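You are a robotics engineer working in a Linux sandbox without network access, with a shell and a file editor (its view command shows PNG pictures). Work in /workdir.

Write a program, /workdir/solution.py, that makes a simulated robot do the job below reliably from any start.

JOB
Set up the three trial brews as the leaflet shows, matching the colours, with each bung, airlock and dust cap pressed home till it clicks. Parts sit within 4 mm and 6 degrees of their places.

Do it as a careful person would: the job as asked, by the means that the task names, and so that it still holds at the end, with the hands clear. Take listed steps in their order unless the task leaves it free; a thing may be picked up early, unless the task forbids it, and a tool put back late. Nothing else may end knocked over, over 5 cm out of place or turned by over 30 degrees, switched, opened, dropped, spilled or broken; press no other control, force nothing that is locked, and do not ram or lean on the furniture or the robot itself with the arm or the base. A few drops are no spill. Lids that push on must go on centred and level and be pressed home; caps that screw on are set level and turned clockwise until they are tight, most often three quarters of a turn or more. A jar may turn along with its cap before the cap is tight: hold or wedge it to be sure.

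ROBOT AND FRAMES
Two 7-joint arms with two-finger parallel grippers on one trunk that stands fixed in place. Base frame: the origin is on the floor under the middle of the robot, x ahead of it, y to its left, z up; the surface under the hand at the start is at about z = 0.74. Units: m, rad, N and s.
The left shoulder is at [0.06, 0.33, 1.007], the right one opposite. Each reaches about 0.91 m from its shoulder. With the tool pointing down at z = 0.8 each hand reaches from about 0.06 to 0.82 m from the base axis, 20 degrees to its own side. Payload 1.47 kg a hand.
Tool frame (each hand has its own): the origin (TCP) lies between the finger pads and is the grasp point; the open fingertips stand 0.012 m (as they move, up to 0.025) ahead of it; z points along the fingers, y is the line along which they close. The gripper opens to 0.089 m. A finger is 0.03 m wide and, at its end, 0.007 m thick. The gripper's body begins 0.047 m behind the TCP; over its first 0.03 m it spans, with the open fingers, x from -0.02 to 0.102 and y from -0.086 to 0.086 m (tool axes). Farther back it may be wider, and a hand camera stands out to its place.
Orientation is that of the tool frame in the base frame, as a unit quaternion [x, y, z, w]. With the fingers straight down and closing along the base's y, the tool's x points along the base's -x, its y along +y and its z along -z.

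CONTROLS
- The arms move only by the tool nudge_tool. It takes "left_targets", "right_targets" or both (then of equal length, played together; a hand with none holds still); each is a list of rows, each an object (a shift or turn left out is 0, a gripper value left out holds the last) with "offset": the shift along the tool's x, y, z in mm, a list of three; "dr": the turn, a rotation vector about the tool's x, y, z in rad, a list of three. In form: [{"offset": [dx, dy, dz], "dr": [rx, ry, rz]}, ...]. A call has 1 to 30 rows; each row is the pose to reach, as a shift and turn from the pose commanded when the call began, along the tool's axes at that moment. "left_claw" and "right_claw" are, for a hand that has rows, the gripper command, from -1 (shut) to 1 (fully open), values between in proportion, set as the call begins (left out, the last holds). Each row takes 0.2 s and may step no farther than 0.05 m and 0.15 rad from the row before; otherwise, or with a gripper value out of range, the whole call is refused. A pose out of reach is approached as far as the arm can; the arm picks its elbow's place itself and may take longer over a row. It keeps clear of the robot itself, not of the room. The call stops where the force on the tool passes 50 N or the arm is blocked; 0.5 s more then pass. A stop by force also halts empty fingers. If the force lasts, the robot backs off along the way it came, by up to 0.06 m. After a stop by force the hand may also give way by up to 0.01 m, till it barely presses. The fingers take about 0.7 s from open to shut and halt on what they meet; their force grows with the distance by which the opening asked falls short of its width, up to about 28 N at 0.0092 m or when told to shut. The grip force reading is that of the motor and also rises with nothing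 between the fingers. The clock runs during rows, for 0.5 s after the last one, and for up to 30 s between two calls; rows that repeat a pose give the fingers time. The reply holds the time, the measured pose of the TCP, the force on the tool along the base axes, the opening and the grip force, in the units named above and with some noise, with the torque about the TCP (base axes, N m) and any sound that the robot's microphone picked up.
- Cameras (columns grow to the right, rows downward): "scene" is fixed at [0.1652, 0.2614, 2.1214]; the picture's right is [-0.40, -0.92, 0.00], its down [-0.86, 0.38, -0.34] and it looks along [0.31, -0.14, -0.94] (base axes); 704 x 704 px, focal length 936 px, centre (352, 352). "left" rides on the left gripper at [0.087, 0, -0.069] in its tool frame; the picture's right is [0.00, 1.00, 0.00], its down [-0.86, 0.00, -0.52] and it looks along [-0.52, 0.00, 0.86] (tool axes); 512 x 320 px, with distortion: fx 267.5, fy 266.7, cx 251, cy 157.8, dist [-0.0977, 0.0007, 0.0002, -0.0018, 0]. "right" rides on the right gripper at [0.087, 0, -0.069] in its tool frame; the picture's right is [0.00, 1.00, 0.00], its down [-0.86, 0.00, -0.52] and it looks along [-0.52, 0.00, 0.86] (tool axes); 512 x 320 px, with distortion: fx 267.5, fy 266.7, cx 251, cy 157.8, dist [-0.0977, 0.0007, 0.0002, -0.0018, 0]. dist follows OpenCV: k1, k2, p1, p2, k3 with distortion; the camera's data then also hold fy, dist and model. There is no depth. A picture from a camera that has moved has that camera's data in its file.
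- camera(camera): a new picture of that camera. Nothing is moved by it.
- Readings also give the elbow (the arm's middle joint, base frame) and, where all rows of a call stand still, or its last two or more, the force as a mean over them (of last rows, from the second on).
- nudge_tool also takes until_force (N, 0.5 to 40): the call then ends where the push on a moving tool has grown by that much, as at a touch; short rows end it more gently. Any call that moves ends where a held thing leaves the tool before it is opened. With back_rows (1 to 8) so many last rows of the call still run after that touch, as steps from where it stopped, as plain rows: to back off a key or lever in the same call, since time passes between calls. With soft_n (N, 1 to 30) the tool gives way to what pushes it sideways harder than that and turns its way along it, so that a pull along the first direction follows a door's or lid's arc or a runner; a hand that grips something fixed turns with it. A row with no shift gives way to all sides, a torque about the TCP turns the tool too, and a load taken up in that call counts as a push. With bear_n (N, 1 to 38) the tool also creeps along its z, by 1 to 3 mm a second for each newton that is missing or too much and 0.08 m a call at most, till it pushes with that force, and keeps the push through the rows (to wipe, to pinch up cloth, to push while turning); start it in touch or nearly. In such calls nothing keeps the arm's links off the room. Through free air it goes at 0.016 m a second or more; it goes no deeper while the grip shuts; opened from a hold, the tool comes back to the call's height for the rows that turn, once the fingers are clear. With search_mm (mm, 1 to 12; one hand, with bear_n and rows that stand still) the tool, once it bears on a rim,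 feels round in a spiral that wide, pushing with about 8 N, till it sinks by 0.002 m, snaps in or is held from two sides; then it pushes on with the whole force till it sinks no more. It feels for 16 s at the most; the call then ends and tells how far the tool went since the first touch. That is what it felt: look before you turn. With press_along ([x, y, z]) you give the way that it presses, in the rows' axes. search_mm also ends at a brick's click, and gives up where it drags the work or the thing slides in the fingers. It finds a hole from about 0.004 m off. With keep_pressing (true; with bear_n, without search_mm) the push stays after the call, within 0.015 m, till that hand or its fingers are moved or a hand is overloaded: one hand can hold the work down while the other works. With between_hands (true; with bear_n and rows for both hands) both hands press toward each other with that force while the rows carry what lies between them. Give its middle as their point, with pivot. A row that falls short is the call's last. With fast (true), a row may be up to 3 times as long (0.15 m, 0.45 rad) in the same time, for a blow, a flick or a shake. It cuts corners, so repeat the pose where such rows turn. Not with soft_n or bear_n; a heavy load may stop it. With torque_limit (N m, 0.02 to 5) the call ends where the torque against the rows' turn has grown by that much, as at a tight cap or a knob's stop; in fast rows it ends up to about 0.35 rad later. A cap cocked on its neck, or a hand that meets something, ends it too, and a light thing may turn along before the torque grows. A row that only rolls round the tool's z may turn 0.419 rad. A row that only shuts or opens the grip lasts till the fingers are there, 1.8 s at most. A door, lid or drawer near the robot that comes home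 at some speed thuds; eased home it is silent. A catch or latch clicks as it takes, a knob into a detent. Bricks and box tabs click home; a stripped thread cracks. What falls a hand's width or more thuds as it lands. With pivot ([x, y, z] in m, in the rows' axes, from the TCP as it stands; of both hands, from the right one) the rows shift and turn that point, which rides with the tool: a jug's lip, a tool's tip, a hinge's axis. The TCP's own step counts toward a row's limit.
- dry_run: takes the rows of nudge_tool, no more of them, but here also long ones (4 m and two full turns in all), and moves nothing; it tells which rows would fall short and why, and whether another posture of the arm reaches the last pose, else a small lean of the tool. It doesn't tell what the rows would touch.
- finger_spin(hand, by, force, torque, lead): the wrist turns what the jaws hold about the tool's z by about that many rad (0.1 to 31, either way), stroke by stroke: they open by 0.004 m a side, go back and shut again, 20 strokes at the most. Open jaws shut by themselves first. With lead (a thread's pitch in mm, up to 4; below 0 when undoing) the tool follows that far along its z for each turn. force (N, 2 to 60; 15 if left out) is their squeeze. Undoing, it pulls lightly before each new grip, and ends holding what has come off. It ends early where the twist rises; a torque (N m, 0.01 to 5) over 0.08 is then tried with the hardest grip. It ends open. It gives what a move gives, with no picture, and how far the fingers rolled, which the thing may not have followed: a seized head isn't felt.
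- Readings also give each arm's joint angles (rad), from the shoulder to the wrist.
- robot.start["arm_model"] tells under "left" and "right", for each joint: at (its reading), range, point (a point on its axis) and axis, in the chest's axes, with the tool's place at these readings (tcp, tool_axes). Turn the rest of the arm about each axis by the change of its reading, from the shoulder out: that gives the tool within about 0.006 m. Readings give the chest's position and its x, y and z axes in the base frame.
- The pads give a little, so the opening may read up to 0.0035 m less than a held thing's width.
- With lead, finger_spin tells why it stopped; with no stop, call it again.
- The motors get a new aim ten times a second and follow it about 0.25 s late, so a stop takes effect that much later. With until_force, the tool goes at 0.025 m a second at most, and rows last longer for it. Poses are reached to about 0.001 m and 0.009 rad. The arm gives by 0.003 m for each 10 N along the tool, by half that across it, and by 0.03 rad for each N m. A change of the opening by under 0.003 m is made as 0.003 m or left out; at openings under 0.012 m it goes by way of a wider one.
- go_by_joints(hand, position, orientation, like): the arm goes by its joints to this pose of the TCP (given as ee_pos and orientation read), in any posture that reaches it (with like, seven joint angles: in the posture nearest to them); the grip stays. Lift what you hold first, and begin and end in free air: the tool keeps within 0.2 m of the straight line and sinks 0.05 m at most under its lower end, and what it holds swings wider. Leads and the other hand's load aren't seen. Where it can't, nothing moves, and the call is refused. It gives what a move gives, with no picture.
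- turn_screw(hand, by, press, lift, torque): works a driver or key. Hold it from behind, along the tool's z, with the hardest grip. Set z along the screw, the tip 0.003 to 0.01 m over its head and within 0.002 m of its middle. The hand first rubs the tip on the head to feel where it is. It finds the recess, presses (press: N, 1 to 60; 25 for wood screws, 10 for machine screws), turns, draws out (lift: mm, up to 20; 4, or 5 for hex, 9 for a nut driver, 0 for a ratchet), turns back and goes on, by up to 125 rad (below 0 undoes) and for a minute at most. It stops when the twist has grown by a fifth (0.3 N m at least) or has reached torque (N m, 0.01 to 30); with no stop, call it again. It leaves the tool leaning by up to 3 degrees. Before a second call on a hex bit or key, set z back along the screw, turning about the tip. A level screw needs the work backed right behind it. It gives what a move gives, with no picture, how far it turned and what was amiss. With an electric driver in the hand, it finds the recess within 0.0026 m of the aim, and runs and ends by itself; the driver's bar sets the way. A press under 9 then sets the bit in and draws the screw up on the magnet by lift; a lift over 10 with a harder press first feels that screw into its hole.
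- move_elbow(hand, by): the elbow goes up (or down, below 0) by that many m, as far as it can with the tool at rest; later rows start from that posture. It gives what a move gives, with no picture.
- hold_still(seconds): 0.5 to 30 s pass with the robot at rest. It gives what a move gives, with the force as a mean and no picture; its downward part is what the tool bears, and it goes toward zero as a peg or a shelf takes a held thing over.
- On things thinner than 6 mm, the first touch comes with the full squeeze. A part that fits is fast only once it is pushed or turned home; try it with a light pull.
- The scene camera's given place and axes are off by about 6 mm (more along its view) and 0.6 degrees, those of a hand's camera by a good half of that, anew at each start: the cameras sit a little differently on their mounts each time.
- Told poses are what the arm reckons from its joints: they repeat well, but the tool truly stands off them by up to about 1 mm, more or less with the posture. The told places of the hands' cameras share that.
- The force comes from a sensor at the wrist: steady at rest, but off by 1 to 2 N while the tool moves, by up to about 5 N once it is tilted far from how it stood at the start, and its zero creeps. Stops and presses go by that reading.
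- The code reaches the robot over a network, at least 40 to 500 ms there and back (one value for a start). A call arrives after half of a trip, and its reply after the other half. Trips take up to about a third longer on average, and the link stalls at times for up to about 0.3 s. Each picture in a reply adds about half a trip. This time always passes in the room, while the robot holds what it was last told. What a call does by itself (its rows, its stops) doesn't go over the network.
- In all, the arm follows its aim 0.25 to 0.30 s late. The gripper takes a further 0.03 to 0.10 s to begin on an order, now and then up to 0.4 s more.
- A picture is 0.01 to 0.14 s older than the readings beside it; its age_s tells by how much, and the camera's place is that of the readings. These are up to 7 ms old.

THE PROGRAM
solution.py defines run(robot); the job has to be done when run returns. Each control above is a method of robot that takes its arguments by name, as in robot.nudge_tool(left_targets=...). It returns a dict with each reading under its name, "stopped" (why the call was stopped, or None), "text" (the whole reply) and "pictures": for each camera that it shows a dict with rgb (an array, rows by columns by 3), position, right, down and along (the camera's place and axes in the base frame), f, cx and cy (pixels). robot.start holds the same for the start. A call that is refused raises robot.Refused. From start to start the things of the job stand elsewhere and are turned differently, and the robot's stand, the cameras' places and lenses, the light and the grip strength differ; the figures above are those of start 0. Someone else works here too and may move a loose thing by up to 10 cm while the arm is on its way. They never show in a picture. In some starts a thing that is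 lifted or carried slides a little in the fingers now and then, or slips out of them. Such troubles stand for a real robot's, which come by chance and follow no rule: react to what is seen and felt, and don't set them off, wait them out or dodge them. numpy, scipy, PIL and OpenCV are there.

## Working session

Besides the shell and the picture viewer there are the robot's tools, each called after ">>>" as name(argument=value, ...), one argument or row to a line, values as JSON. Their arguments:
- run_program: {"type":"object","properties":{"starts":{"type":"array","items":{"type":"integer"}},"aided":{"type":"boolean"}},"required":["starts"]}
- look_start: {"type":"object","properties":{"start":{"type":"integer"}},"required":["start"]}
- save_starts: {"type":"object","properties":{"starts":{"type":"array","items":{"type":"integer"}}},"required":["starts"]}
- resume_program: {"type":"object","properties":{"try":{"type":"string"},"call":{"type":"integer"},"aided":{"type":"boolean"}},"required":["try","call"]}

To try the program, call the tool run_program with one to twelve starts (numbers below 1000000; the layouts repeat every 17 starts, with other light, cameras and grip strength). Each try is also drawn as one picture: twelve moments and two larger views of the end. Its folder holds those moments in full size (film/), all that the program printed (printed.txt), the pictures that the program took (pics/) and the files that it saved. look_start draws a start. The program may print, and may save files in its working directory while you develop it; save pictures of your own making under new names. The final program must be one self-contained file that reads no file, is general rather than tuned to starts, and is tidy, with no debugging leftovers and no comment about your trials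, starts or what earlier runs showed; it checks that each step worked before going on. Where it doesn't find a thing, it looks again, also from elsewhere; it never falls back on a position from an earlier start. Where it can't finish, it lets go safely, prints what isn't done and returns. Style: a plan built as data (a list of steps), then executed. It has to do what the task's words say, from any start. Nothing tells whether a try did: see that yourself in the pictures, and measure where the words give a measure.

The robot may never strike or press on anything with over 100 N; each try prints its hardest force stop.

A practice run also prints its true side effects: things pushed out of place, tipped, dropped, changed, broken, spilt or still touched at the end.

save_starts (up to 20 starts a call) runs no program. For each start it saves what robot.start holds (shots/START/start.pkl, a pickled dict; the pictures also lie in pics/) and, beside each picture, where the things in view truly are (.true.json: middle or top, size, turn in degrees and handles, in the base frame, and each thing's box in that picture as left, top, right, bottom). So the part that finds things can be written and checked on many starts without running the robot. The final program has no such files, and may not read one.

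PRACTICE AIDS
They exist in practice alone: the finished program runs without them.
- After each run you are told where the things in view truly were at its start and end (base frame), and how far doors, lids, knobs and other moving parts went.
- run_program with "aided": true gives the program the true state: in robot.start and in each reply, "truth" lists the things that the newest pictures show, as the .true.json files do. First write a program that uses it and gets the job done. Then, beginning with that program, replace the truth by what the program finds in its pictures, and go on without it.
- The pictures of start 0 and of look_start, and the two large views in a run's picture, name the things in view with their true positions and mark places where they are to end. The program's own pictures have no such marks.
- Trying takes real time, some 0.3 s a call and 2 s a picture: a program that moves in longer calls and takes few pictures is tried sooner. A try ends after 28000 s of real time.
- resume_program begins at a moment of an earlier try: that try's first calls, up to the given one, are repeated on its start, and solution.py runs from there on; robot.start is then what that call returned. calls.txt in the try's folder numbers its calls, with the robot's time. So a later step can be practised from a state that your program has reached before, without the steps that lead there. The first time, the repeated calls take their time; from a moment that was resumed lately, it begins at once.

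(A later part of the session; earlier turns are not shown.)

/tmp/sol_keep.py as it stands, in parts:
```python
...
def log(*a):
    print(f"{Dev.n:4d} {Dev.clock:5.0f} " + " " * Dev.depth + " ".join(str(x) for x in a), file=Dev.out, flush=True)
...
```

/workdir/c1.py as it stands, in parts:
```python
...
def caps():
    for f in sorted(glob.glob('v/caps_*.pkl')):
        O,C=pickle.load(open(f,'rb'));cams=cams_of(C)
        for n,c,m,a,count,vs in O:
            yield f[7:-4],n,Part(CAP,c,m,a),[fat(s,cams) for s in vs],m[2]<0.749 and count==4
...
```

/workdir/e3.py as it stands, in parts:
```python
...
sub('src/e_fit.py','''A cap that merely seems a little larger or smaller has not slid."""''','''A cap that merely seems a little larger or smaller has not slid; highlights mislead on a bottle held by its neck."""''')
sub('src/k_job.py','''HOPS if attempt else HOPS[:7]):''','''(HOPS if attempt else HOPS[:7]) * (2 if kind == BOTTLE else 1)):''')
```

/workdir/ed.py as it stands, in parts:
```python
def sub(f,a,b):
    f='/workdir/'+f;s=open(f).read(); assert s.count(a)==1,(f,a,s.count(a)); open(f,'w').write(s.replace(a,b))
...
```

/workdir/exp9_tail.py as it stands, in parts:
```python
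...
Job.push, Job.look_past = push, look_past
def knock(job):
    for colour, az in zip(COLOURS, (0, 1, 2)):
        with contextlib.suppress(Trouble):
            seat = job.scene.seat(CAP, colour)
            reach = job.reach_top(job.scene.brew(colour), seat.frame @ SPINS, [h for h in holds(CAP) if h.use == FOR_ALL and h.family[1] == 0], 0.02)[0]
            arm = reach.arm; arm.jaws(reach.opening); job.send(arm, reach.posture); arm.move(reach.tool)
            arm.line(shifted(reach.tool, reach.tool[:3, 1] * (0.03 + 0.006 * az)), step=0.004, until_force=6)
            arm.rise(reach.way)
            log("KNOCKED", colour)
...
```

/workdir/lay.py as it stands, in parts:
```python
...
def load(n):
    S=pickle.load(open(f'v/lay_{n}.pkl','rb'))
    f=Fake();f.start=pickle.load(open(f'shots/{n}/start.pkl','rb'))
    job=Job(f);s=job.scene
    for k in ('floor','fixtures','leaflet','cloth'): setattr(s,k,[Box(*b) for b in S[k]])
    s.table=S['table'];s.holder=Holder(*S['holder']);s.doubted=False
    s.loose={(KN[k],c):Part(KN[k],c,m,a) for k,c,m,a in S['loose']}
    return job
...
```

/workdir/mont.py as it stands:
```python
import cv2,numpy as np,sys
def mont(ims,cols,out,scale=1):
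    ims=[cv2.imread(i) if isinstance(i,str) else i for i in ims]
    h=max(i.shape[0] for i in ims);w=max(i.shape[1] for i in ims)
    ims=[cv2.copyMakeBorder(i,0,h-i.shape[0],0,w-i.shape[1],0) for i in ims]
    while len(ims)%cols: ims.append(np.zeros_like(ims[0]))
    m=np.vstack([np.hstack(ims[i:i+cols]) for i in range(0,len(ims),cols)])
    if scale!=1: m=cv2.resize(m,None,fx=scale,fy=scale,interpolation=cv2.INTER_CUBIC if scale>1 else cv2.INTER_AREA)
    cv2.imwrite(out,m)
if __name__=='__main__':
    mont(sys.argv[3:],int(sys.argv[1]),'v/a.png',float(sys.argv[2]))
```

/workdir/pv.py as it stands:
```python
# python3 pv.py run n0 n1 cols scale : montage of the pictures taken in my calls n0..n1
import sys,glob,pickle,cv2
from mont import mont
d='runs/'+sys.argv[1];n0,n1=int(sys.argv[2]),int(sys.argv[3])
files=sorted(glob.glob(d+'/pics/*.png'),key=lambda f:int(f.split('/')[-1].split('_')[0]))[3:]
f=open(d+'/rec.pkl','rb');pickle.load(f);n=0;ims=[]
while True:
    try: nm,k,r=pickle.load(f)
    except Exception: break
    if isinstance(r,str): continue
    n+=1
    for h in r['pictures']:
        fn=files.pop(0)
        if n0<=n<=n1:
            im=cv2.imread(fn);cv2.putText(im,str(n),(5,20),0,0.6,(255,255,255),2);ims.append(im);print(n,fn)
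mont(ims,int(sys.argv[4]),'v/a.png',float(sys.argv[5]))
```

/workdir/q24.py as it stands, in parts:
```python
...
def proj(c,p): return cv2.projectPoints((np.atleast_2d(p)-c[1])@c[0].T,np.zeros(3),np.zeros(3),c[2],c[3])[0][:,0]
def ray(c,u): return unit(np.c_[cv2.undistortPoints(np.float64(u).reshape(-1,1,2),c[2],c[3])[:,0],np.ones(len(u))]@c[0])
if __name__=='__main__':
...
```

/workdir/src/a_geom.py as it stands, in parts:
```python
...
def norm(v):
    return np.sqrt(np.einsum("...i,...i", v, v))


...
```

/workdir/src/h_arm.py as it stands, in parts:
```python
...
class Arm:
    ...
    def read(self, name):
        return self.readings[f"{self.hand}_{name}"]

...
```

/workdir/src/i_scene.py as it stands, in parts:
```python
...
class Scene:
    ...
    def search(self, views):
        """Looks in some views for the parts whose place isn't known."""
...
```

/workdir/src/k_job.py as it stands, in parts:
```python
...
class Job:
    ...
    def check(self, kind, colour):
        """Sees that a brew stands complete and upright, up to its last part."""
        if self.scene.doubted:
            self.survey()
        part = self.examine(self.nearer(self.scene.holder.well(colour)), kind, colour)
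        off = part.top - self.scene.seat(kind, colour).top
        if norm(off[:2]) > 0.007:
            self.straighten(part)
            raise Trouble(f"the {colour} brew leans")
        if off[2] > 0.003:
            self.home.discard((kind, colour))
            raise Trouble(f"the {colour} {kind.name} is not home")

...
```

```bash
cd /workdir; for s in 4 7; do echo == $s; grep "KNOCK\|examine\|set_in\|straighten\|TROUBLE\|check" runs/051_start$s/log.txt | cut -c1-140 | tail -32; done
```

```text
== 4
 182   240  TROUBLE in travel : there is no clear way for the arm
 182   240  TROUBLE in travel : there is no clear way for the arm
 187   250  = set_in stays True F [-0.5  0.7 -3.7]
 232   307  = set_in stays True F [ 0.  -0.1 -2.6]
 280   365  = set_in stays True F [ 0.  -0.2 -2.4]
 337   434  = set_in stays True F [ 0.9 -0.4  0.5]
 393   502  = set_in stays True F [ 0.2  0.4 -3.1]
 410   521  = examine red bung at [0.43, 0.066, 0.89] lean 1.2 az -21 | ERR [-1.0, -0.7, 0.2] tilt 1
 445   561  = examine red bung at [0.43, 0.067, 0.889] lean 1.1 az -27 | ERR [-0.7, -0.3, -0.1] tilt 0
 488   613  TROUBLE in set_in : fake slip
 504   631  = examine yellow bung at [0.522, 0.056, 0.897] lean 1.2 az 36 | ERR [-0.4, -0.2, -1.1] tilt 2
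 577   715  = set_in stays True F [2.5 1.5 3.8]
 630   780  = set_in stays True F [-0.5 -1.  -2.9]
 648   798  = examine red airlock at [0.432, 0.067, 0.919] lean 1.8 az -117 | ERR [-0.4, 0.8, -0.7] tilt 1
 683   838  = examine red airlock at [0.432, 0.067, 0.919] lean 0.9 az -148 | ERR [-0.1, 0.2, -0.4] tilt 0
 723   891  TROUBLE in set_in : fake slip
 739   909  = examine yellow airlock at [0.521, 0.056, 0.92] lean 0.4 az -88 | ERR [-0.3, 0.3, 0.0] tilt 0
 808   994  = set_in stays True F [1.7 1.  2.7]
 856  1050  = set_in stays True F [ 0.7 -0.4 -3.6]
 872  1069  = examine red dust cap at [0.43, 0.067, 0.954] lean 0.3 az -71 | ERR [-1.1, 0.1, 0.1] tilt 0
 904  1104  = examine red dust cap at [0.43, 0.067, 0.954] lean 0.3 az 10 | ERR [-1.0, 0.4, 0.0] tilt 0
 948  1157  TROUBLE in set_in : fake slip
 963  1172  = examine yellow dust cap at [0.521, 0.057, 0.955] lean 0.2 az -176 | ERR [-0.7, 0.6, 0.1] tilt 0
 984  1199 KNOCKED red
 989  1206 KNOCKED yellow
1002  1226 KNOCKED blue
1002  1226 check red
1016  1240  = examine red dust cap at [0.432, 0.066, 0.954] lean 0.7 az -5 | ERR [1.0, -0.7, 0.1] tilt 0
1016  1240 check yellow
1033  1259  = examine yellow dust cap at [0.521, 0.057, 0.954] lean 1.0 az 166 | ERR [1.3, -0.6, 0.2] tilt 0
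1033  1259 check blue
1048  1277  = examine blue dust cap at [0.609, 0.042, 0.955] lean 3.8 az -117 | ERR [1.1, -0.3, -0.2] tilt 4
== 7
 257   452  = set_in stays True F [ 0.7  0.7 -2.3]
 304   528  = set_in stays True F [ 0.3 -0.2 -2.6]
 360   619  = set_in stays True F [ 0.1 -0.4 -4.2]
 375   641  = examine red bung at [0.499, 0.088, 0.889] lean 1.8 az -128 | ERR [0.5, -1.4, -0.4] tilt 1
 409   692  = examine red bung at [0.5, 0.088, 0.888] lean 1.3 az -166 | ERR [0.0, -1.0, -0.6] tilt 0
 437   738  TROUBLE in take : the yellow bung is no longer where it was
 495   834  TROUBLE in set_in : fake slip
 512   859  = examine yellow bung at [0.542, 0.009, 0.895] lean 0.4 az 162 | ERR [0.2, -1.0, -1.2] tilt 1
 580   963  = set_in stays True F [0.6 1.3 6. ]
 595   987  = examine blue bung at [0.587, -0.07, 0.893] lean 2.8 az -133 | ERR [0.4, -0.2, -0.5] tilt 2
 671  1111  = set_in stays True F [1.5 1.  4.2]
 739  1220  TROUBLE in set_in : fake slip
 765  1263  = examine yellow airlock at [0.543, 0.01, 0.92] lean 0.6 az 58 | ERR [0.6, 0.1, -0.2] tilt 0
 840  1387  = set_in stays True F [-2.  -0.5 -5.4]
 863  1423  = examine red airlock at [0.5, 0.089, 0.919] lean 0.8 az -130 | ERR [-0.2, -0.1, -0.8] tilt 0
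 902  1484  = examine red airlock at [0.5, 0.089, 0.919] lean 0.4 az -33 | ERR [0.4, 0.7, -0.5] tilt 0
 963  1587  = set_in stays True F [-1.8 -0.7 -5.7]
 980  1614  = examine red dust cap at [0.501, 0.087, 0.954] lean 0.5 az -145 | ERR [0.6, -0.7, -0.2] tilt 0
1016  1668  = examine red dust cap at [0.501, 0.088, 0.954] lean 0.3 az 147 | ERR [0.4, -0.3, -0.2] tilt 0
1063  1747  TROUBLE in set_in : fake slip
1078  1770  = examine yellow dust cap at [0.544, 0.009, 0.955] lean 0.2 az -4 | ERR [0.7, -0.9, -0.3] tilt 0
1142  1873  = set_in stays True F [-0.5  0.8  1.3]
1159  1900  = examine blue dust cap at [0.588, -0.07, 0.955] lean 0.6 az -80 | ERR [-0.3, -0.3, -0.0] tilt 0
1183  1940 KNOCKED red
1188  1950 KNOCKED yellow
1193  1959 KNOCKED blue
1193  1959 check red
1210  1988  = examine red dust cap at [0.501, 0.09, 0.954] lean 0.3 az -119 | ERR [0.5, -0.2, -0.5] tilt 0
1210  1988 check yellow
1223  2010  = examine yellow dust cap at [0.545, 0.005, 0.954] lean 6.2 az -77 | ERR [-0.0, 1.1, -0.6] tilt 5
1223  2010 check blue
1243  2044  = examine blue dust cap at [0.587, -0.072, 0.954] lean 2.1 az -79 | ERR [0.1, -0.7, -0.1] tilt 2
```

```bash
cd /workdir && cat > q40.py <<'EOF'
import glob,pickle,re,numpy as np
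out=[]
for f in sorted(glob.glob('runs/02[5-9]_start*/log.txt')+glob.glob('runs/03[03]_start*/log.txt')):
    L=open(f).read().split('\n');caps=[];leans=[]
    for i,l in enumerate(L):
        if re.search(r' check (red|yellow|blue)',l):
            for m in L[i+1:i+8]:
                g=re.search(r'examine (\w+) dust cap at \[([^\]]*)\] lean ([\d.]+)',m)
                if g: caps.append((g[1],np.array(eval(g[2])),float(g[3])));break
    d={c:p for c,p,_ in caps}
    if len(d)==3:
        r,y,b=d['red'],d['yellow'],d['blue']
        out.append((f.split('/')[1],round(1000*np.linalg.norm(((r+b)/2-y)[:2])*2/3,1),round(1000*(np.linalg.norm((r-b)[:2])-.18)/2,1),max(l for _,_,l in caps)))
print(len(out));print(sorted(o[1] for o in out));print(sorted(o[2] for o in out));print(sorted(o[3] for o in out))
for f in sorted(glob.glob('v/exam_027*.pkl')):
    print([np.round(1000*np.linalg.norm((e['top']-e['seat'])[:2]),1) for e in pickle.load(open(f,'rb')) if e['kind']=='dust cap'])
EOF
python3 q40.py | sed 's/np.float64//g'
```

```text
36
[(0.0), (0.0), (0.0), (0.0), (0.3), (0.3), (0.3), (0.3), (0.3), (0.3), (0.5), (0.5), (0.5), (0.5), (0.5), (0.7), (0.7), (0.7), (0.7), (0.7), (0.7), (0.7), (0.7), (0.7), (0.7), (0.7), (0.9), (0.9), (0.9), (0.9), (1.0), (1.1), (1.2), (1.2), (1.4), (1.5)]
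[(-0.9), (-0.9), (-0.8), (-0.5), (-0.4), (-0.3), (-0.3), (-0.2), (-0.0), (0.0), (-0.0), (0.0), (0.1), (0.1), (0.1), (0.1), (0.1), (0.1), (0.1), (0.2), (0.2), (0.2), (0.2), (0.3), (0.4), (0.5), (0.5), (0.5), (0.5), (0.5), (0.5), (0.6), (0.7), (0.9), (0.9), (1.4)]
[0.4, 0.5, 0.5, 0.6, 0.7, 0.8, 0.8, 0.9, 0.9, 0.9, 1.0, 1.0, 1.1, 1.1, 1.1, 1.1, 1.1, 1.1, 1.2, 1.2, 1.2, 1.3, 1.3, 1.3, 1.4, 1.4, 1.4, 1.5, 1.5, 1.5, 1.6, 2.0, 2.0, 2.0, 2.9, 9.5]
[(1.3), (0.3), (1.9)]
[(0.4), (1.4), (0.4)]
[(1.6), (1.2), (0.3)]
[(0.6), (1.5), (1.8)]
```

```bash
cd /workdir && python3 - <<'EOF'
from ed import sub
sub('src/k_job.py','if norm(off[:2]) > 0.007:','if norm(off[:2]) > 0.0035:')
s=open('exp9_tail.py').read();s='\n'+s[s.index('def knock'):]
s=s.replace('(0.03 + 0.006 * az)), step=0.004, until_force=6)','(0.04 + 0.006 * az)), step=0.004, until_force=7)')
open('exp5_tail.py','w').write(s)
EOF
python3 build.py && cp solution.py final_D.py && rm -rf src_052 && cp -r src src_052 && python3 build.py dev && cat exp5_tail.py >> solution.py
```

```text
2282 lines
2393 lines
```

>>> run_program(
  starts=[4,15],
  aided=true,
)

```text
start 4: the program ran to its end; ended at 1114 s after 890 calls; force stops 0; side effects: none; picture: runs/052_start4/film.png
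truly, at the start (base frame, m): bottle holder middle [0.521, 0.057, 0.76], turned -7.0 degrees; trial bottle middle [0.593, 0.579, 0.769], turned 1.0 degrees; trial bottle middle [0.554, 0.303, 0.817], turned 102.0 degrees; trial bottle middle [0.616, 0.404, 0.817], turned -19.0 degrees; bored bung middle [0.458, -0.219, 0.764], turned -122.0 degrees; airlock middle [0.679, -0.173, 0.788], turned -118.0 degrees; dust cap middle [0.585, -0.216, 0.756], turned 19.0 degrees; bored bung middle [0.546, -0.103, 0.764], turned -118.0 degrees; airlock middle [0.646, -0.237, 0.788], turned -118.0 degrees; dust cap middle [0.548, -0.281, 0.756], turned -21.0 degrees; bored bung middle [0.47, -0.144, 0.754], turned -165.0 degrees; airlock middle [0.707, -0.335, 0.755], turned 144.0 degrees; dust cap middle [0.641, -0.103, 0.754], turned -102.0 degrees; airlock board middle [0.579, -0.202, 0.756], turned -118.0 degrees; bottle board middle [0.565, 0.39, 0.745], turned -90.0 degrees; gingham napkin middle [0.576, -0.518, 0.761], its own corners [[0.541, -0.467, 0.74], [0.487, -0.539, 0.74], [0.686, -0.616, 0.74], [0.647, -0.449, 0.74]], 32% lying open
truly, at the end (base frame, m): bottle holder middle [0.521, 0.057, 0.76], turned -7.0 degrees; trial bottle middle [0.431, 0.068, 0.821], turned -8.0 degrees; trial bottle middle [0.52, 0.057, 0.821], turned 56.0 degrees; trial bottle middle [0.611, 0.047, 0.821], turned -75.0 degrees; bored bung middle [0.431, 0.068, 0.89], turned -79.0 degrees; airlock middle [0.431, 0.069, 0.921], turned -86.0 degrees; dust cap middle [0.431, 0.069, 0.955], turned 64.0 degrees; bored bung middle [0.52, 0.057, 0.89], turned -86.0 degrees; airlock middle [0.521, 0.056, 0.92], turned -110.0 degrees; dust cap middle [0.522, 0.056, 0.955], turned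 39.0 degrees; bored bung middle [0.611, 0.047, 0.89], turned 78.0 degrees; airlock middle [0.611, 0.047, 0.921], turned 148.0 degrees; dust cap middle [0.612, 0.047, 0.955], turned -104.0 degrees
Setback in trying to seat the red dust cap: the red dust cap is no longer where it was
Setback in trying to check the red brew: the red brew leans
Setback in trying to check the yellow brew: the yellow brew leans
Setback in trying to check the blue brew: the blue brew leans

start 15: the program ran to its end; ended at 2769 s after 2157 calls; force stops 0; side effects: brew blue lock is still touched; picture: runs/052_start15/film.png
truly, at the start (base frame, m): bottle holder middle [0.587, 0.041, 0.76], turned 173.0 degrees; trial bottle middle [0.6, 0.258, 0.817], turned -90.0 degrees; trial bottle middle [0.526, 0.181, 0.817], turned -25.0 degrees; trial bottle middle [0.477, 0.3, 0.817], turned 180.0 degrees; bored bung middle [0.467, -0.341, 0.764], turned 115.0 degrees; airlock middle [0.688, -0.102, 0.754], turned -93.0 degrees; dust cap middle [0.535, -0.314, 0.756], turned 79.0 degrees; bored bung middle [0.465, -0.194, 0.764], turned 21.0 degrees; airlock middle [0.459, -0.259, 0.765], turned 22.0 degrees; dust cap middle [0.488, -0.409, 0.754], turned -177.0 degrees; bored bung middle [0.555, -0.379, 0.764], turned 3.0 degrees; airlock middle [0.721, -0.401, 0.755], turned 178.0 degrees; dust cap middle [0.566, -0.247, 0.756], turned 36.0 degrees; bottle board middle [0.534, 0.267, 0.745], turned -116.0 degrees; airlock board middle [0.555, -0.298, 0.756], turned -94.0 degrees
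truly, at the end (base frame, m): bottle holder middle [0.587, 0.041, 0.76], turned 173.0 degrees; trial bottle middle [0.677, 0.031, 0.821], turned -90.0 degrees; trial bottle middle [0.587, 0.042, 0.821], turned -48.0 degrees; trial bottle middle [0.497, 0.052, 0.821], turned 135.0 degrees; bored bung middle [0.677, 0.031, 0.889], turned 86.0 degrees; airlock middle [0.677, 0.031, 0.919], turned 102.0 degrees; dust cap middle [0.677, 0.031, 0.954], turned 164.0 degrees; bored bung middle [0.586, 0.042, 0.891], turned -27.0 degrees; airlock middle [0.586, 0.041, 0.921], turned 133.0 degrees; dust cap middle [0.586, 0.04, 0.955], turned -67.0 degrees; bored bung middle [0.73, -0.061, 0.755], turned -33.0 degrees; airlock middle [0.181, -0.244, 0.755], turned -98.0 degrees; dust cap middle [0.566, -0.247, 0.756], turned 36.0 degrees
Setback in trying to bring far parts within easy reach: the blue airlock slipped out of the fingers
Setback in trying to seat the yellow bottle: the yellow bottle slipped out of the fingers
Setback in trying to seat the yellow bottle: there is no clear way for the arm
Setback in trying to seat the blue bung: the blue bung slipped out of the fingers
Setback in trying to seat the blue bung: there is no way to bring the blue bung to its place
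Setback in trying to seat the blue bung: there is no way to bring the blue bung to its place
Setback in trying to seat the blue bung: there is no way to bring the blue bung to its place
Setback in trying to seat the blue bung: there is no way to bring the blue bung to its place
Setback in trying to seat the blue bung: there is no way to bring the blue bung to its place
Setback in trying to seat the blue bung: there is no way to bring the blue bung to its place
Setback in trying to seat the blue bung: there is no way to bring the blue bung to its place
Setback in trying to check the yellow brew: the yellow brew leans
Setback in trying to check the yellow brew: the yellow brew leans
Setback in trying to check the yellow brew: the yellow brew leans
Not done: seat the blue bung; there is no way to bring the blue bung to its place
Not done: seat the blue airlock
Not done: seat the blue dust cap
Not done: check the blue brew
```

```bash
cd /workdir; grep -v "look_past\|replan\|solve\|probe\|recover\|fit_brew" runs/052_start15/log.txt | cut -c1-200 | head -120
```

```text
   0     0 survey 
  91   103 = survey missing [] cam [[0.3, 1.3, -5.3, -0.6, -4.3, -5.6], [-1.1, 0.4, 1.8, 1.3, -2.1, -6.2]]
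  91   103 shift blue airlock
 112   158  = prepare blue airlock at [0.721, -0.399, 0.756] lean 90.4 az -92 | ERR [-0.4, 2.5, 0.6] tilt 90 cred 1.22 DETOUR 1.9 r fam('ends', -1) c2.7(h1.0) lean15 az-1 op88
 124   171  = take gap 0.0720 in hand [0.4, 0.5, 11.4] [ 0. -1. -0.]
 124   171  set_aside 
 131   181   ! stopped (right hand): the held thing left the tool; the commanded pose is now the measured one thud
 131   181   TROUBLE in travel : the blue airlock slipped out of the fingers
 131   181 survey 
 211   269 = survey missing [] cam [[0.3, 1.3, -5.3, -0.6, -4.3, -5.6], [-1.1, 0.4, 1.8, 1.3, -2.1, -6.2]]
 211   269 place red bottle
 226   310  = prepare red bottle at [0.599, 0.257, 0.818] lean 0.0 az 0 | ERR [-0.7, -0.8, 0.5] tilt 0 cred 1.20  -0.7 l fam(0.116, 15, 1) c0.1(h0.0) lean15 az-45 op48
 242   328  = take gap 0.0304 in hand [-15.6, 0.1, 68.0] [ 0.253 -0.    -0.967]
 255   346  = set_in stays True F [ 0.1 -0.6 -2.2]
 257   348 place yellow bottle
 271   365  = prepare yellow bottle at [0.525, 0.181, 0.818] lean 0.0 az 0 | ERR [-0.5, 0.3, 0.5] tilt 0 cred 1.53  -0.7 l fam(0.116, 0, 1) c0.1(h0.0) lean0 az0 op48
 280   377  ! stopped in row 3 (left hand): the held thing left the tool; the commanded pose is now the measured one 
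 280   377  TROUBLE in take : the yellow bottle slipped out of the fingers
 280   377 survey 
 370   483 = survey missing [('airlock', 'blue')] cam [[0.2, 1.4, -5.4, -0.5, -4.1, -5.8], [-1.4, 0.2, 1.1, 1.3, -1.6, -6.3]]
 370   483 place yellow bottle
 385   516  = prepare yellow bottle at [0.363, -0.053, 0.769] lean 90.0 az 172 | ERR [-1.3, -0.0, -0.4] tilt 90 cred 1.47  0.2 l fam(0.04, 75, 1) c0.5(h0.3) lean15 az-8 op74
 397   529  = take gap 0.0576 in hand [5.9, 0.3, 3.2] [ 0.965 -0.    -0.263]
 409   542  TROUBLE in travel : there is no clear way for the arm
 409   542  set_aside 
 425   567 survey 
 506   661 = survey missing [] cam [[0.2, 1.6, -5.3, -0.2, -3.8, -5.1], [-1.4, 0.1, 1.4, 1.2, -1.6, -6.1]]
 506   661 place blue bottle
 521   697  = prepare blue bottle at [0.475, 0.3, 0.818] lean 0.0 az 0 | ERR [-1.8, 0.2, 0.5] tilt 0 cred 1.35  -0.7 l fam(0.116, 15, 1) c0.1(h0.0) lean15 az30 op48
 533   711  = take gap 0.0317 in hand [-16.0, 0.4, 69.0] [ 0.26   0.    -0.966]
 545   728  = set_in stays True F [ 0.4  0.  -3.5]
 547   731 place yellow bottle
 568   755  = prepare yellow bottle at [0.313, -0.224, 0.808] lean 0.0 az 0 | ERR [-0.7, 0.9, 0.5] tilt 0 cred 1.39  -0.4 l fam(0.116, 30, 1) c0.4(h0.1) lean30 az-45 op48
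 581   770  = take gap 0.0304 in hand [-29.9, 0.6, 62.3] [ 0.513  0.    -0.858]
 597   792  = set_in stays True F [ 0.5 -1.8 -2.7]
 599   795 place red bung
 616   817  = prepare red bung at [0.467, -0.34, 0.764] lean 0.0 az 0 | ERR [-0.2, 1.0, 0.0] tilt 0 cred 1.79  -0.1 r fam(0.014, 15, 1) c0.7(h0.5) lean15 az60 op46
 629   833  = take gap 0.0245 in hand [-4.1, 0.1, 28.4] [ 0.264  0.    -0.964]
 650   857  !  snap
 651   858  = push off [0.3, -0.1, 0.2] F [1.4, 0.8, 2.8] clicked True
 651   858  = set_in stays True F [1.4 0.8 2.8]
 653   860 place yellow bung
 669   879  = prepare yellow bung at [0.465, -0.193, 0.764] lean 0.0 az 0 | ERR [-0.2, 1.5, 0.0] tilt 0 cred 1.71  -0.2 r fam(0.014, 0, 1) c0.4(h0.3) lean0 az0 op46
 682   893  = take gap 0.0236 in hand [4.1, -0.0, 28.0] [ 0.021 -0.    -1.   ]
 702   913  !  snap
 703   914  = push off [1.2, 0.2, -0.4] F [2.4, 1.0, 3.1] clicked True
 703   914  = set_in stays True F [2.4 1.  3.1]
 705   916 place blue bung
 720   935  = prepare blue bung at [0.555, -0.377, 0.764] lean 0.0 az 0 | ERR [0.4, 1.6, 0.0] tilt 0 cred 1.85  -0.5 r fam(0.014, 0, 1) c0.3(h0.2) lean0 az0 op46
 733   951  = take gap 0.0245 in hand [1.0, -0.1, 29.0] [ 0.023  0.    -1.   ]
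 735   954  ! stopped (right hand): the held thing left the tool; the commanded pose is now the measured one thud
 735   954  TROUBLE in travel : the blue bung slipped out of the fingers
 735   954 survey 
 809  1036 = survey missing [] cam [[0.0, 0.7, -4.9, -1.6, -4.0, -3.7], [-1.4, -0.1, 1.8, 0.8, -1.9, -4.8]]
 809  1036 place blue bung
 832  1080  = prepare blue bung at [0.73, -0.06, 0.756] lean 89.4 az -124 | ERR [-0.4, 0.9, 0.7] tilt 90 cred 1.71  inf None
 832  1080  make_room blue bung
 832  1080   shift red airlock
 847  1103    = prepare red airlock at [0.688, -0.101, 0.755] lean 89.6 az -4 | ERR [0.1, 1.0, 1.4] tilt 90 cred 1.37 DETOUR 0.5 r fam(0.0, 90, 1) c0.8(h0.7) lean0 az-4 op24
 859  1119    = take gap 0.0076 in hand [36.0, 0.1, 14.5] [ 1.    -0.     0.005]
 859  1119    set_aside 
 887  1156  = prepare blue bung at [0.73, -0.06, 0.756] lean 90.5 az -124 | ERR [-0.1, 1.5, 0.6] tilt 90 cred 1.63  inf None
 887  1156  make_room blue bung
 887  1156   draw_out blue bung at [0.73, -0.06, 0.756] lean 90.5 az -124 | ERR [-0.1, 1.5, 0.6] tilt 90
 889  1161    = reach_top ['r fam(0.524,) c2.1(h1.3) lean30 az60 op22', 'r fam(0.262,) c2.4(h0.8) lean15 az45 op22', 'r fam(0.785,) c2.6(h1.9) lean45 az60 op22']
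 910  1191  = prepare blue bung at [0.73, -0.06, 0.756] lean 90.4 az -124 | ERR [-0.1, 1.1, 0.5] tilt 90 cred 1.56  inf None
 910  1191  make_room blue bung
 910  1191   draw_out blue bung at [0.73, -0.06, 0.756] lean 90.4 az -124 | ERR [-0.1, 1.1, 0.5] tilt 90
 912  1194    = reach_top ['r fam(0.524,) c2.3(h1.3) lean30 az60 op22', 'r fam(0.262,) c2.6(h0.8) lean15 az45 op22', 'l fam(0.785,) c2.6(h1.9) lean45 az15 op22']
 936  1228  = prepare blue bung at [0.73, -0.06, 0.756] lean 90.6 az -124 | ERR [0.1, 1.3, 0.5] tilt 90 cred 1.59  inf None
 936  1228  make_room blue bung
 936  1228   draw_out blue bung at [0.73, -0.06, 0.756] lean 90.6 az -124 | ERR [0.1, 1.3, 0.5] tilt 90
 938  1230    = reach_top ['r fam(0.524,) c2.3(h1.3) lean30 az60 op22', 'r fam(0.262,) c2.5(h0.8) lean15 az45 op22', 'l fam(0.785,) c2.6(h1.9) lean45 az15 op22']
 963  1265  = prepare blue bung at [0.73, -0.06, 0.756] lean 90.6 az -124 | ERR [0.0, 1.1, 0.6] tilt 90 cred 1.55  inf None
 963  1265  make_room blue bung
 963  1265   draw_out blue bung at [0.73, -0.06, 0.756] lean 90.6 az -124 | ERR [0.0, 1.1, 0.6] tilt 90
 965  1268    = reach_top ['r fam(0.524,) c2.3(h1.3) lean30 az60 op22', 'r fam(0.262,) c2.6(h0.8) lean15 az45 op22', 'l fam(0.785,) c2.6(h1.9) lean45 az15 op22']
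 973  1281  TROUBLE in place : there is no way to bring the blue bung to its place
 973  1281 place blue bung
 990  1299  = prepare blue bung at [0.73, -0.06, 0.756] lean 90.5 az -124 | ERR [-0.1, 1.4, 0.5] tilt 90 cred 1.58  inf None
 990  1299  make_room blue bung
 990  1299   draw_out blue bung at [0.73, -0.06, 0.756] lean 90.5 az -124 | ERR [-0.1, 1.4, 0.5] tilt 90
 992  1302    = reach_top ['r fam(0.524,) c2.3(h1.3) lean30 az60 op22', 'r fam(0.262,) c2.5(h0.8) lean15 az45 op22', 'l fam(0.785,) c2.6(h1.9) lean45 az15 op22']
1017  1334  = prepare blue bung at [0.73, -0.06, 0.756] lean 90.4 az -124 | ERR [-0.2, 1.1, 0.7] tilt 90 cred 1.58  inf None
1017  1334  make_room blue bung
1017  1334   draw_out blue bung at [0.73, -0.06, 0.756] lean 90.4 az -124 | ERR [-0.2, 1.1, 0.7] tilt 90
1019  1337    = reach_top ['r fam(0.524,) c2.3(h1.3) lean30 az60 op22', 'r fam(0.262,) c2.5(h0.8) lean15 az45 op22', 'l fam(0.785,) c2.6(h1.9) lean45 az15 op22']
1044  1369  = prepare blue bung at [0.73, -0.06, 0.756] lean 90.7 az -124 | ERR [-0.2, 1.2, 0.7] tilt 90 cred 1.58  inf None
1044  1369  make_room blue bung
1044  1369   draw_out blue bung at [0.73, -0.06, 0.756] lean 90.7 az -124 | ERR [-0.2, 1.2, 0.7] tilt 90
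1046  1372    = reach_top ['r fam(0.524,) c2.3(h1.3) lean30 az60 op22', 'r fam(0.262,) c2.5(h0.8) lean15 az45 op22', 'l fam(0.785,) c2.6(h1.9) lean45 az15 op22']
1072  1404  = prepare blue bung at [0.73, -0.06, 0.756] lean 90.5 az -124 | ERR [-0.1, 1.2, 0.7] tilt 90 cred 1.60  inf None
1072  1404  make_room blue bung
1072  1404   draw_out blue bung at [0.73, -0.06, 0.756] lean 90.5 az -124 | ERR [-0.1, 1.2, 0.7] tilt 90
1074  1407    = reach_top ['r fam(0.524,) c2.3(h1.3) lean30 az60 op22', 'r fam(0.262,) c2.5(h0.8) lean15 az45 op22', 'l fam(0.785,) c2.6(h1.9) lean45 az15 op22']
1099  1438  = prepare blue bung at [0.73, -0.06, 0.755] lean 90.6 az -124 | ERR [-0.2, 1.3, 0.5] tilt 90 cred 1.56  inf None
1099  1438  make_room blue bung
1099  1438   draw_out blue bung at [0.73, -0.06, 0.755] lean 90.6 az -124 | ERR [-0.2, 1.3, 0.5] tilt 90
1101  1441    = reach_top ['r fam(0.524,) c2.3(h1.3) lean30 az60 op22', 'r fam(0.262,) c2.5(h0.8) lean15 az45 op22', 'l fam(0.785,) c2.6(h1.9) lean45 az15 op22']
1109  1454  TROUBLE in place : there is no way to bring the blue bung to its place
1109  1454 place blue bung
1126  1472  = prepare blue bung at [0.73, -0.06, 0.756] lean 90.6 az -124 | ERR [-0.2, 1.3, 0.6] tilt 90 cred 1.59  inf None
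1126  1472  make_room blue bung
1126  1472   draw_out blue bung at [0.73, -0.06, 0.756] lean 90.6 az -124 | ERR [-0.2, 1.3, 0.6] tilt 90
1128  1474    = reach_top ['r fam(0.524,) c2.3(h1.3) lean30 az60 op22', 'r fam(0.262,) c2.5(h0.8) lean15 az45 op22', 'l fam(0.785,) c2.6(h1.9) lean45 az15 op22']
1153  1505  = prepare blue bung at [0.73, -0.06, 0.756] lean 90.5 az -124 | ERR [-0.1, 1.3, 0.7] tilt 90 cred 1.59  inf None
1153  1505  make_room blue bung
1153  1505   draw_out blue bung at [0.73, -0.06, 0.756] lean 90.5 az -124 | ERR [-0.1, 1.3, 0.7] tilt 90
1155  1508    = reach_top ['r fam(0.524,) c2.3(h1.3) lean30 az60 op22', 'r fam(0.262,) c2.5(h0.8) lean15 az45 op22', 'l fam(0.785,) c2.6(h1.9) lean45 az15 op22']
1180  1541  = prepare blue bung at [0.73, -0.06, 0.755] lean 90.2 az -124 | ERR [-0.2, 1.5, 0.4] tilt 90 cred 1.57  inf None
1180  1541  make_room blue bung
1180  1541   draw_out blue bung at [0.73, -0.06, 0.755] lean 90.2 az -124 | ERR [-0.2, 1.5, 0.4] tilt 90
1182  1544    = reach_top ['r fam(0.524,) c2.3(h1.3) lean30 az60 op22', 'r fam(0.262,) c2.4(h0.8) lean15 az45 op22', 'l fam(0.785,) c2.6(h1.9) lean45 az15 op22']
1207  1575  = prepare blue bung at [0.73, -0.06, 0.756] lean 90.4 az -124 | ERR [-0.3, 1.3, 0.5] tilt 90 cred 1.60  inf None
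1207  1575  make_room blue bung
1207  1575   draw_out blue bung at [0.73, -0.06, 0.756] lean 90.4 az -124 | ERR [-0.3, 1.3, 0.5] tilt 90
1209  1578    = reach_top ['r fam(0.524,) c2.3(h1.3) lean30 az60 op22', 'r fam(0.262,) c2.5(h0.8) lean15 az45 op22', 'l fam(0.785,) c2.6(h1.9) lean45 az15 op22']
1234  1611  = prepare blue bung at [0.73, -0.06, 0.756] lean 90.5 az -123 | ERR [-0.2, 1.5, 0.6] tilt 90 cred 1.61  inf None
1234  1611  make_room blue bung
1234  1611   draw_out blue bung at [0.73, -0.06, 0.756] lean 90.5 az -123 | ERR [-0.2, 1.5, 0.6] tilt 90
```

View /workdir/runs/052_start15/film.png

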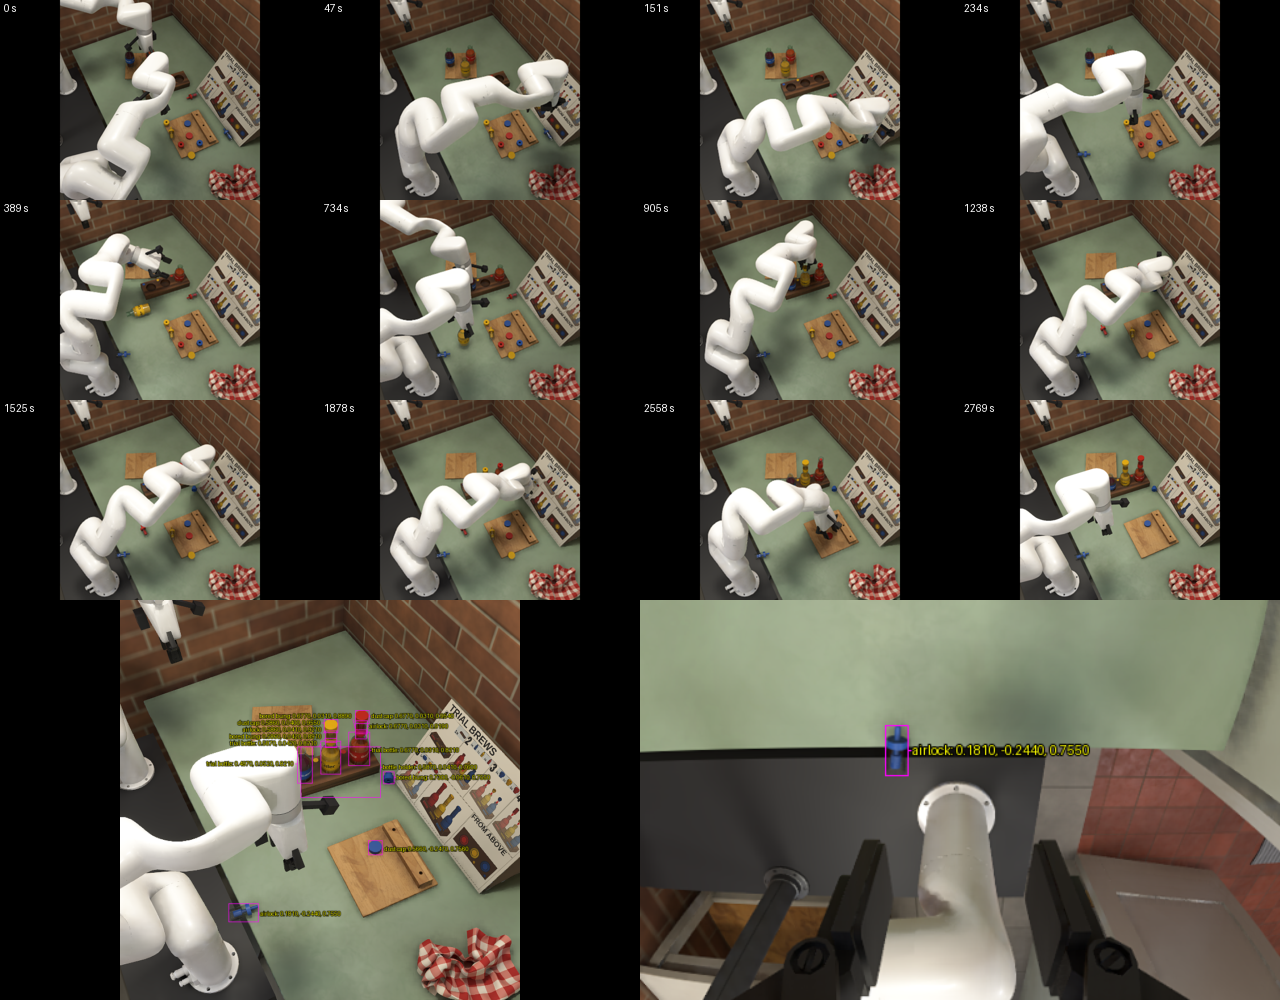

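```bash
cd /workdir && awk '$1>=887 && $1<=926' runs/052_start15/calls.log | grep nudge | cut -c1-190; python3 pv.py 052_start15 875 887 3 1 >/dev/null; grep -n "check\|straighten\|examine yellow dust" runs/052_start15/log.txt | cut -c1-170
```

```text
888 1160.1 nudge_tool left 1 [0, 0, 0] {'left_claw': -0.5056179775280899} -> [0.2801, 0.3299, 1.1268] F[0.2, 0.5, -0.2] M[-0.12, 0.03, -0.04] gap 0.0216  
889 1160.9 nudge_tool right 1 [0, 0, 0] {'right_claw': -0.5056179775280899} -> [0.7208, -0.1589, 0.8307] F[-0.2, 0.4, 0.5] M[-0.08, -0.03, -0.01] gap 0.0212  
892 1168.9 nudge_tool right 21 [-41.3, 0.3, 72.1] {'until_force': 4} -> [0.735, -0.0562, 0.7921] F[-0.8, 0.8, 1.5] M[-0.14, -0.04, -0.02] gap 0.0212  
893 1170.9 nudge_tool right 3 [37.7, -0.2, -64.9] {} -> [0.735, -0.0556, 0.8672] F[-0.3, 0.8, 0.8] M[-0.15, -0.04, -0.03] gap 0.0212  
911 1193.4 nudge_tool left 1 [0, 0, 0] {'left_claw': -0.5056179775280899} -> [0.28, 0.3299, 1.1268] F[0.0, 0.2, 0.0] M[-0.08, 0.0, -0.04] gap 0.0216  
912 1194.2 nudge_tool right 1 [0, 0, 0] {'right_claw': -0.5056179775280899} -> [0.6671, -0.1078, 0.8513] F[0.9, 1.0, 0.5] M[-0.16, 0.08, 0.09] gap 0.0212  
919 1206.5 nudge_tool right 21 [-41.7, 0.4, 72.0] {'until_force': 4} -> [0.7348, -0.0563, 0.7919] F[-0.7, 1.1, 1.1] M[-0.17, -0.05, -0.03] gap 0.0212  
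920 1207.7 nudge_tool right 3 [37.1, 0.2, -65.2] {} -> [0.7343, -0.0571, 0.8667] F[-0.2, 0.9, 0.6] M[-0.16, -0.02, -0.04] gap 0.0212  
363:2038  2622 check red
366:2053  2636 check yellow
368:2070  2656  = examine yellow dust cap at [0.583, 0.035, 0.953] lean 5.7 az -132 | ERR [-0.3, -0.8, -1.6] tilt 6
369:2070  2656  straighten yellow dust cap at [0.583, 0.035, 0.953] lean 5.7 az -132 | ERR [-0.3, -0.8, -1.6] tilt 6
371:2086  2682  TROUBLE in check : the yellow brew leans
373:2086  2682 check yellow
375:2105  2704  = examine yellow dust cap at [0.585, 0.038, 0.954] lean 1.4 az -155 | ERR [-0.3, -0.6, -0.8] tilt 2
376:2105  2704  straighten yellow dust cap at [0.585, 0.038, 0.954] lean 1.4 az -155 | ERR [-0.3, -0.6, -0.8] tilt 2
378:2115  2719  TROUBLE in check : the yellow brew leans
380:2115  2719 check yellow
382:2129  2733  = examine yellow dust cap at [0.585, 0.039, 0.954] lean 1.1 az 178 | ERR [-0.9, -0.3, -1.1] tilt 1
383:2129  2733  straighten yellow dust cap at [0.585, 0.039, 0.954] lean 1.1 az 178 | ERR [-0.9, -0.3, -1.1] tilt 1
385:2138  2748  TROUBLE in check : the yellow brew leans
387:2138  2748 check yellow
389:2153  2763  = examine yellow dust cap at [0.585, 0.04, 0.954] lean 1.4 az -155 | ERR [-1.0, 0.3, -0.8] tilt 1
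```

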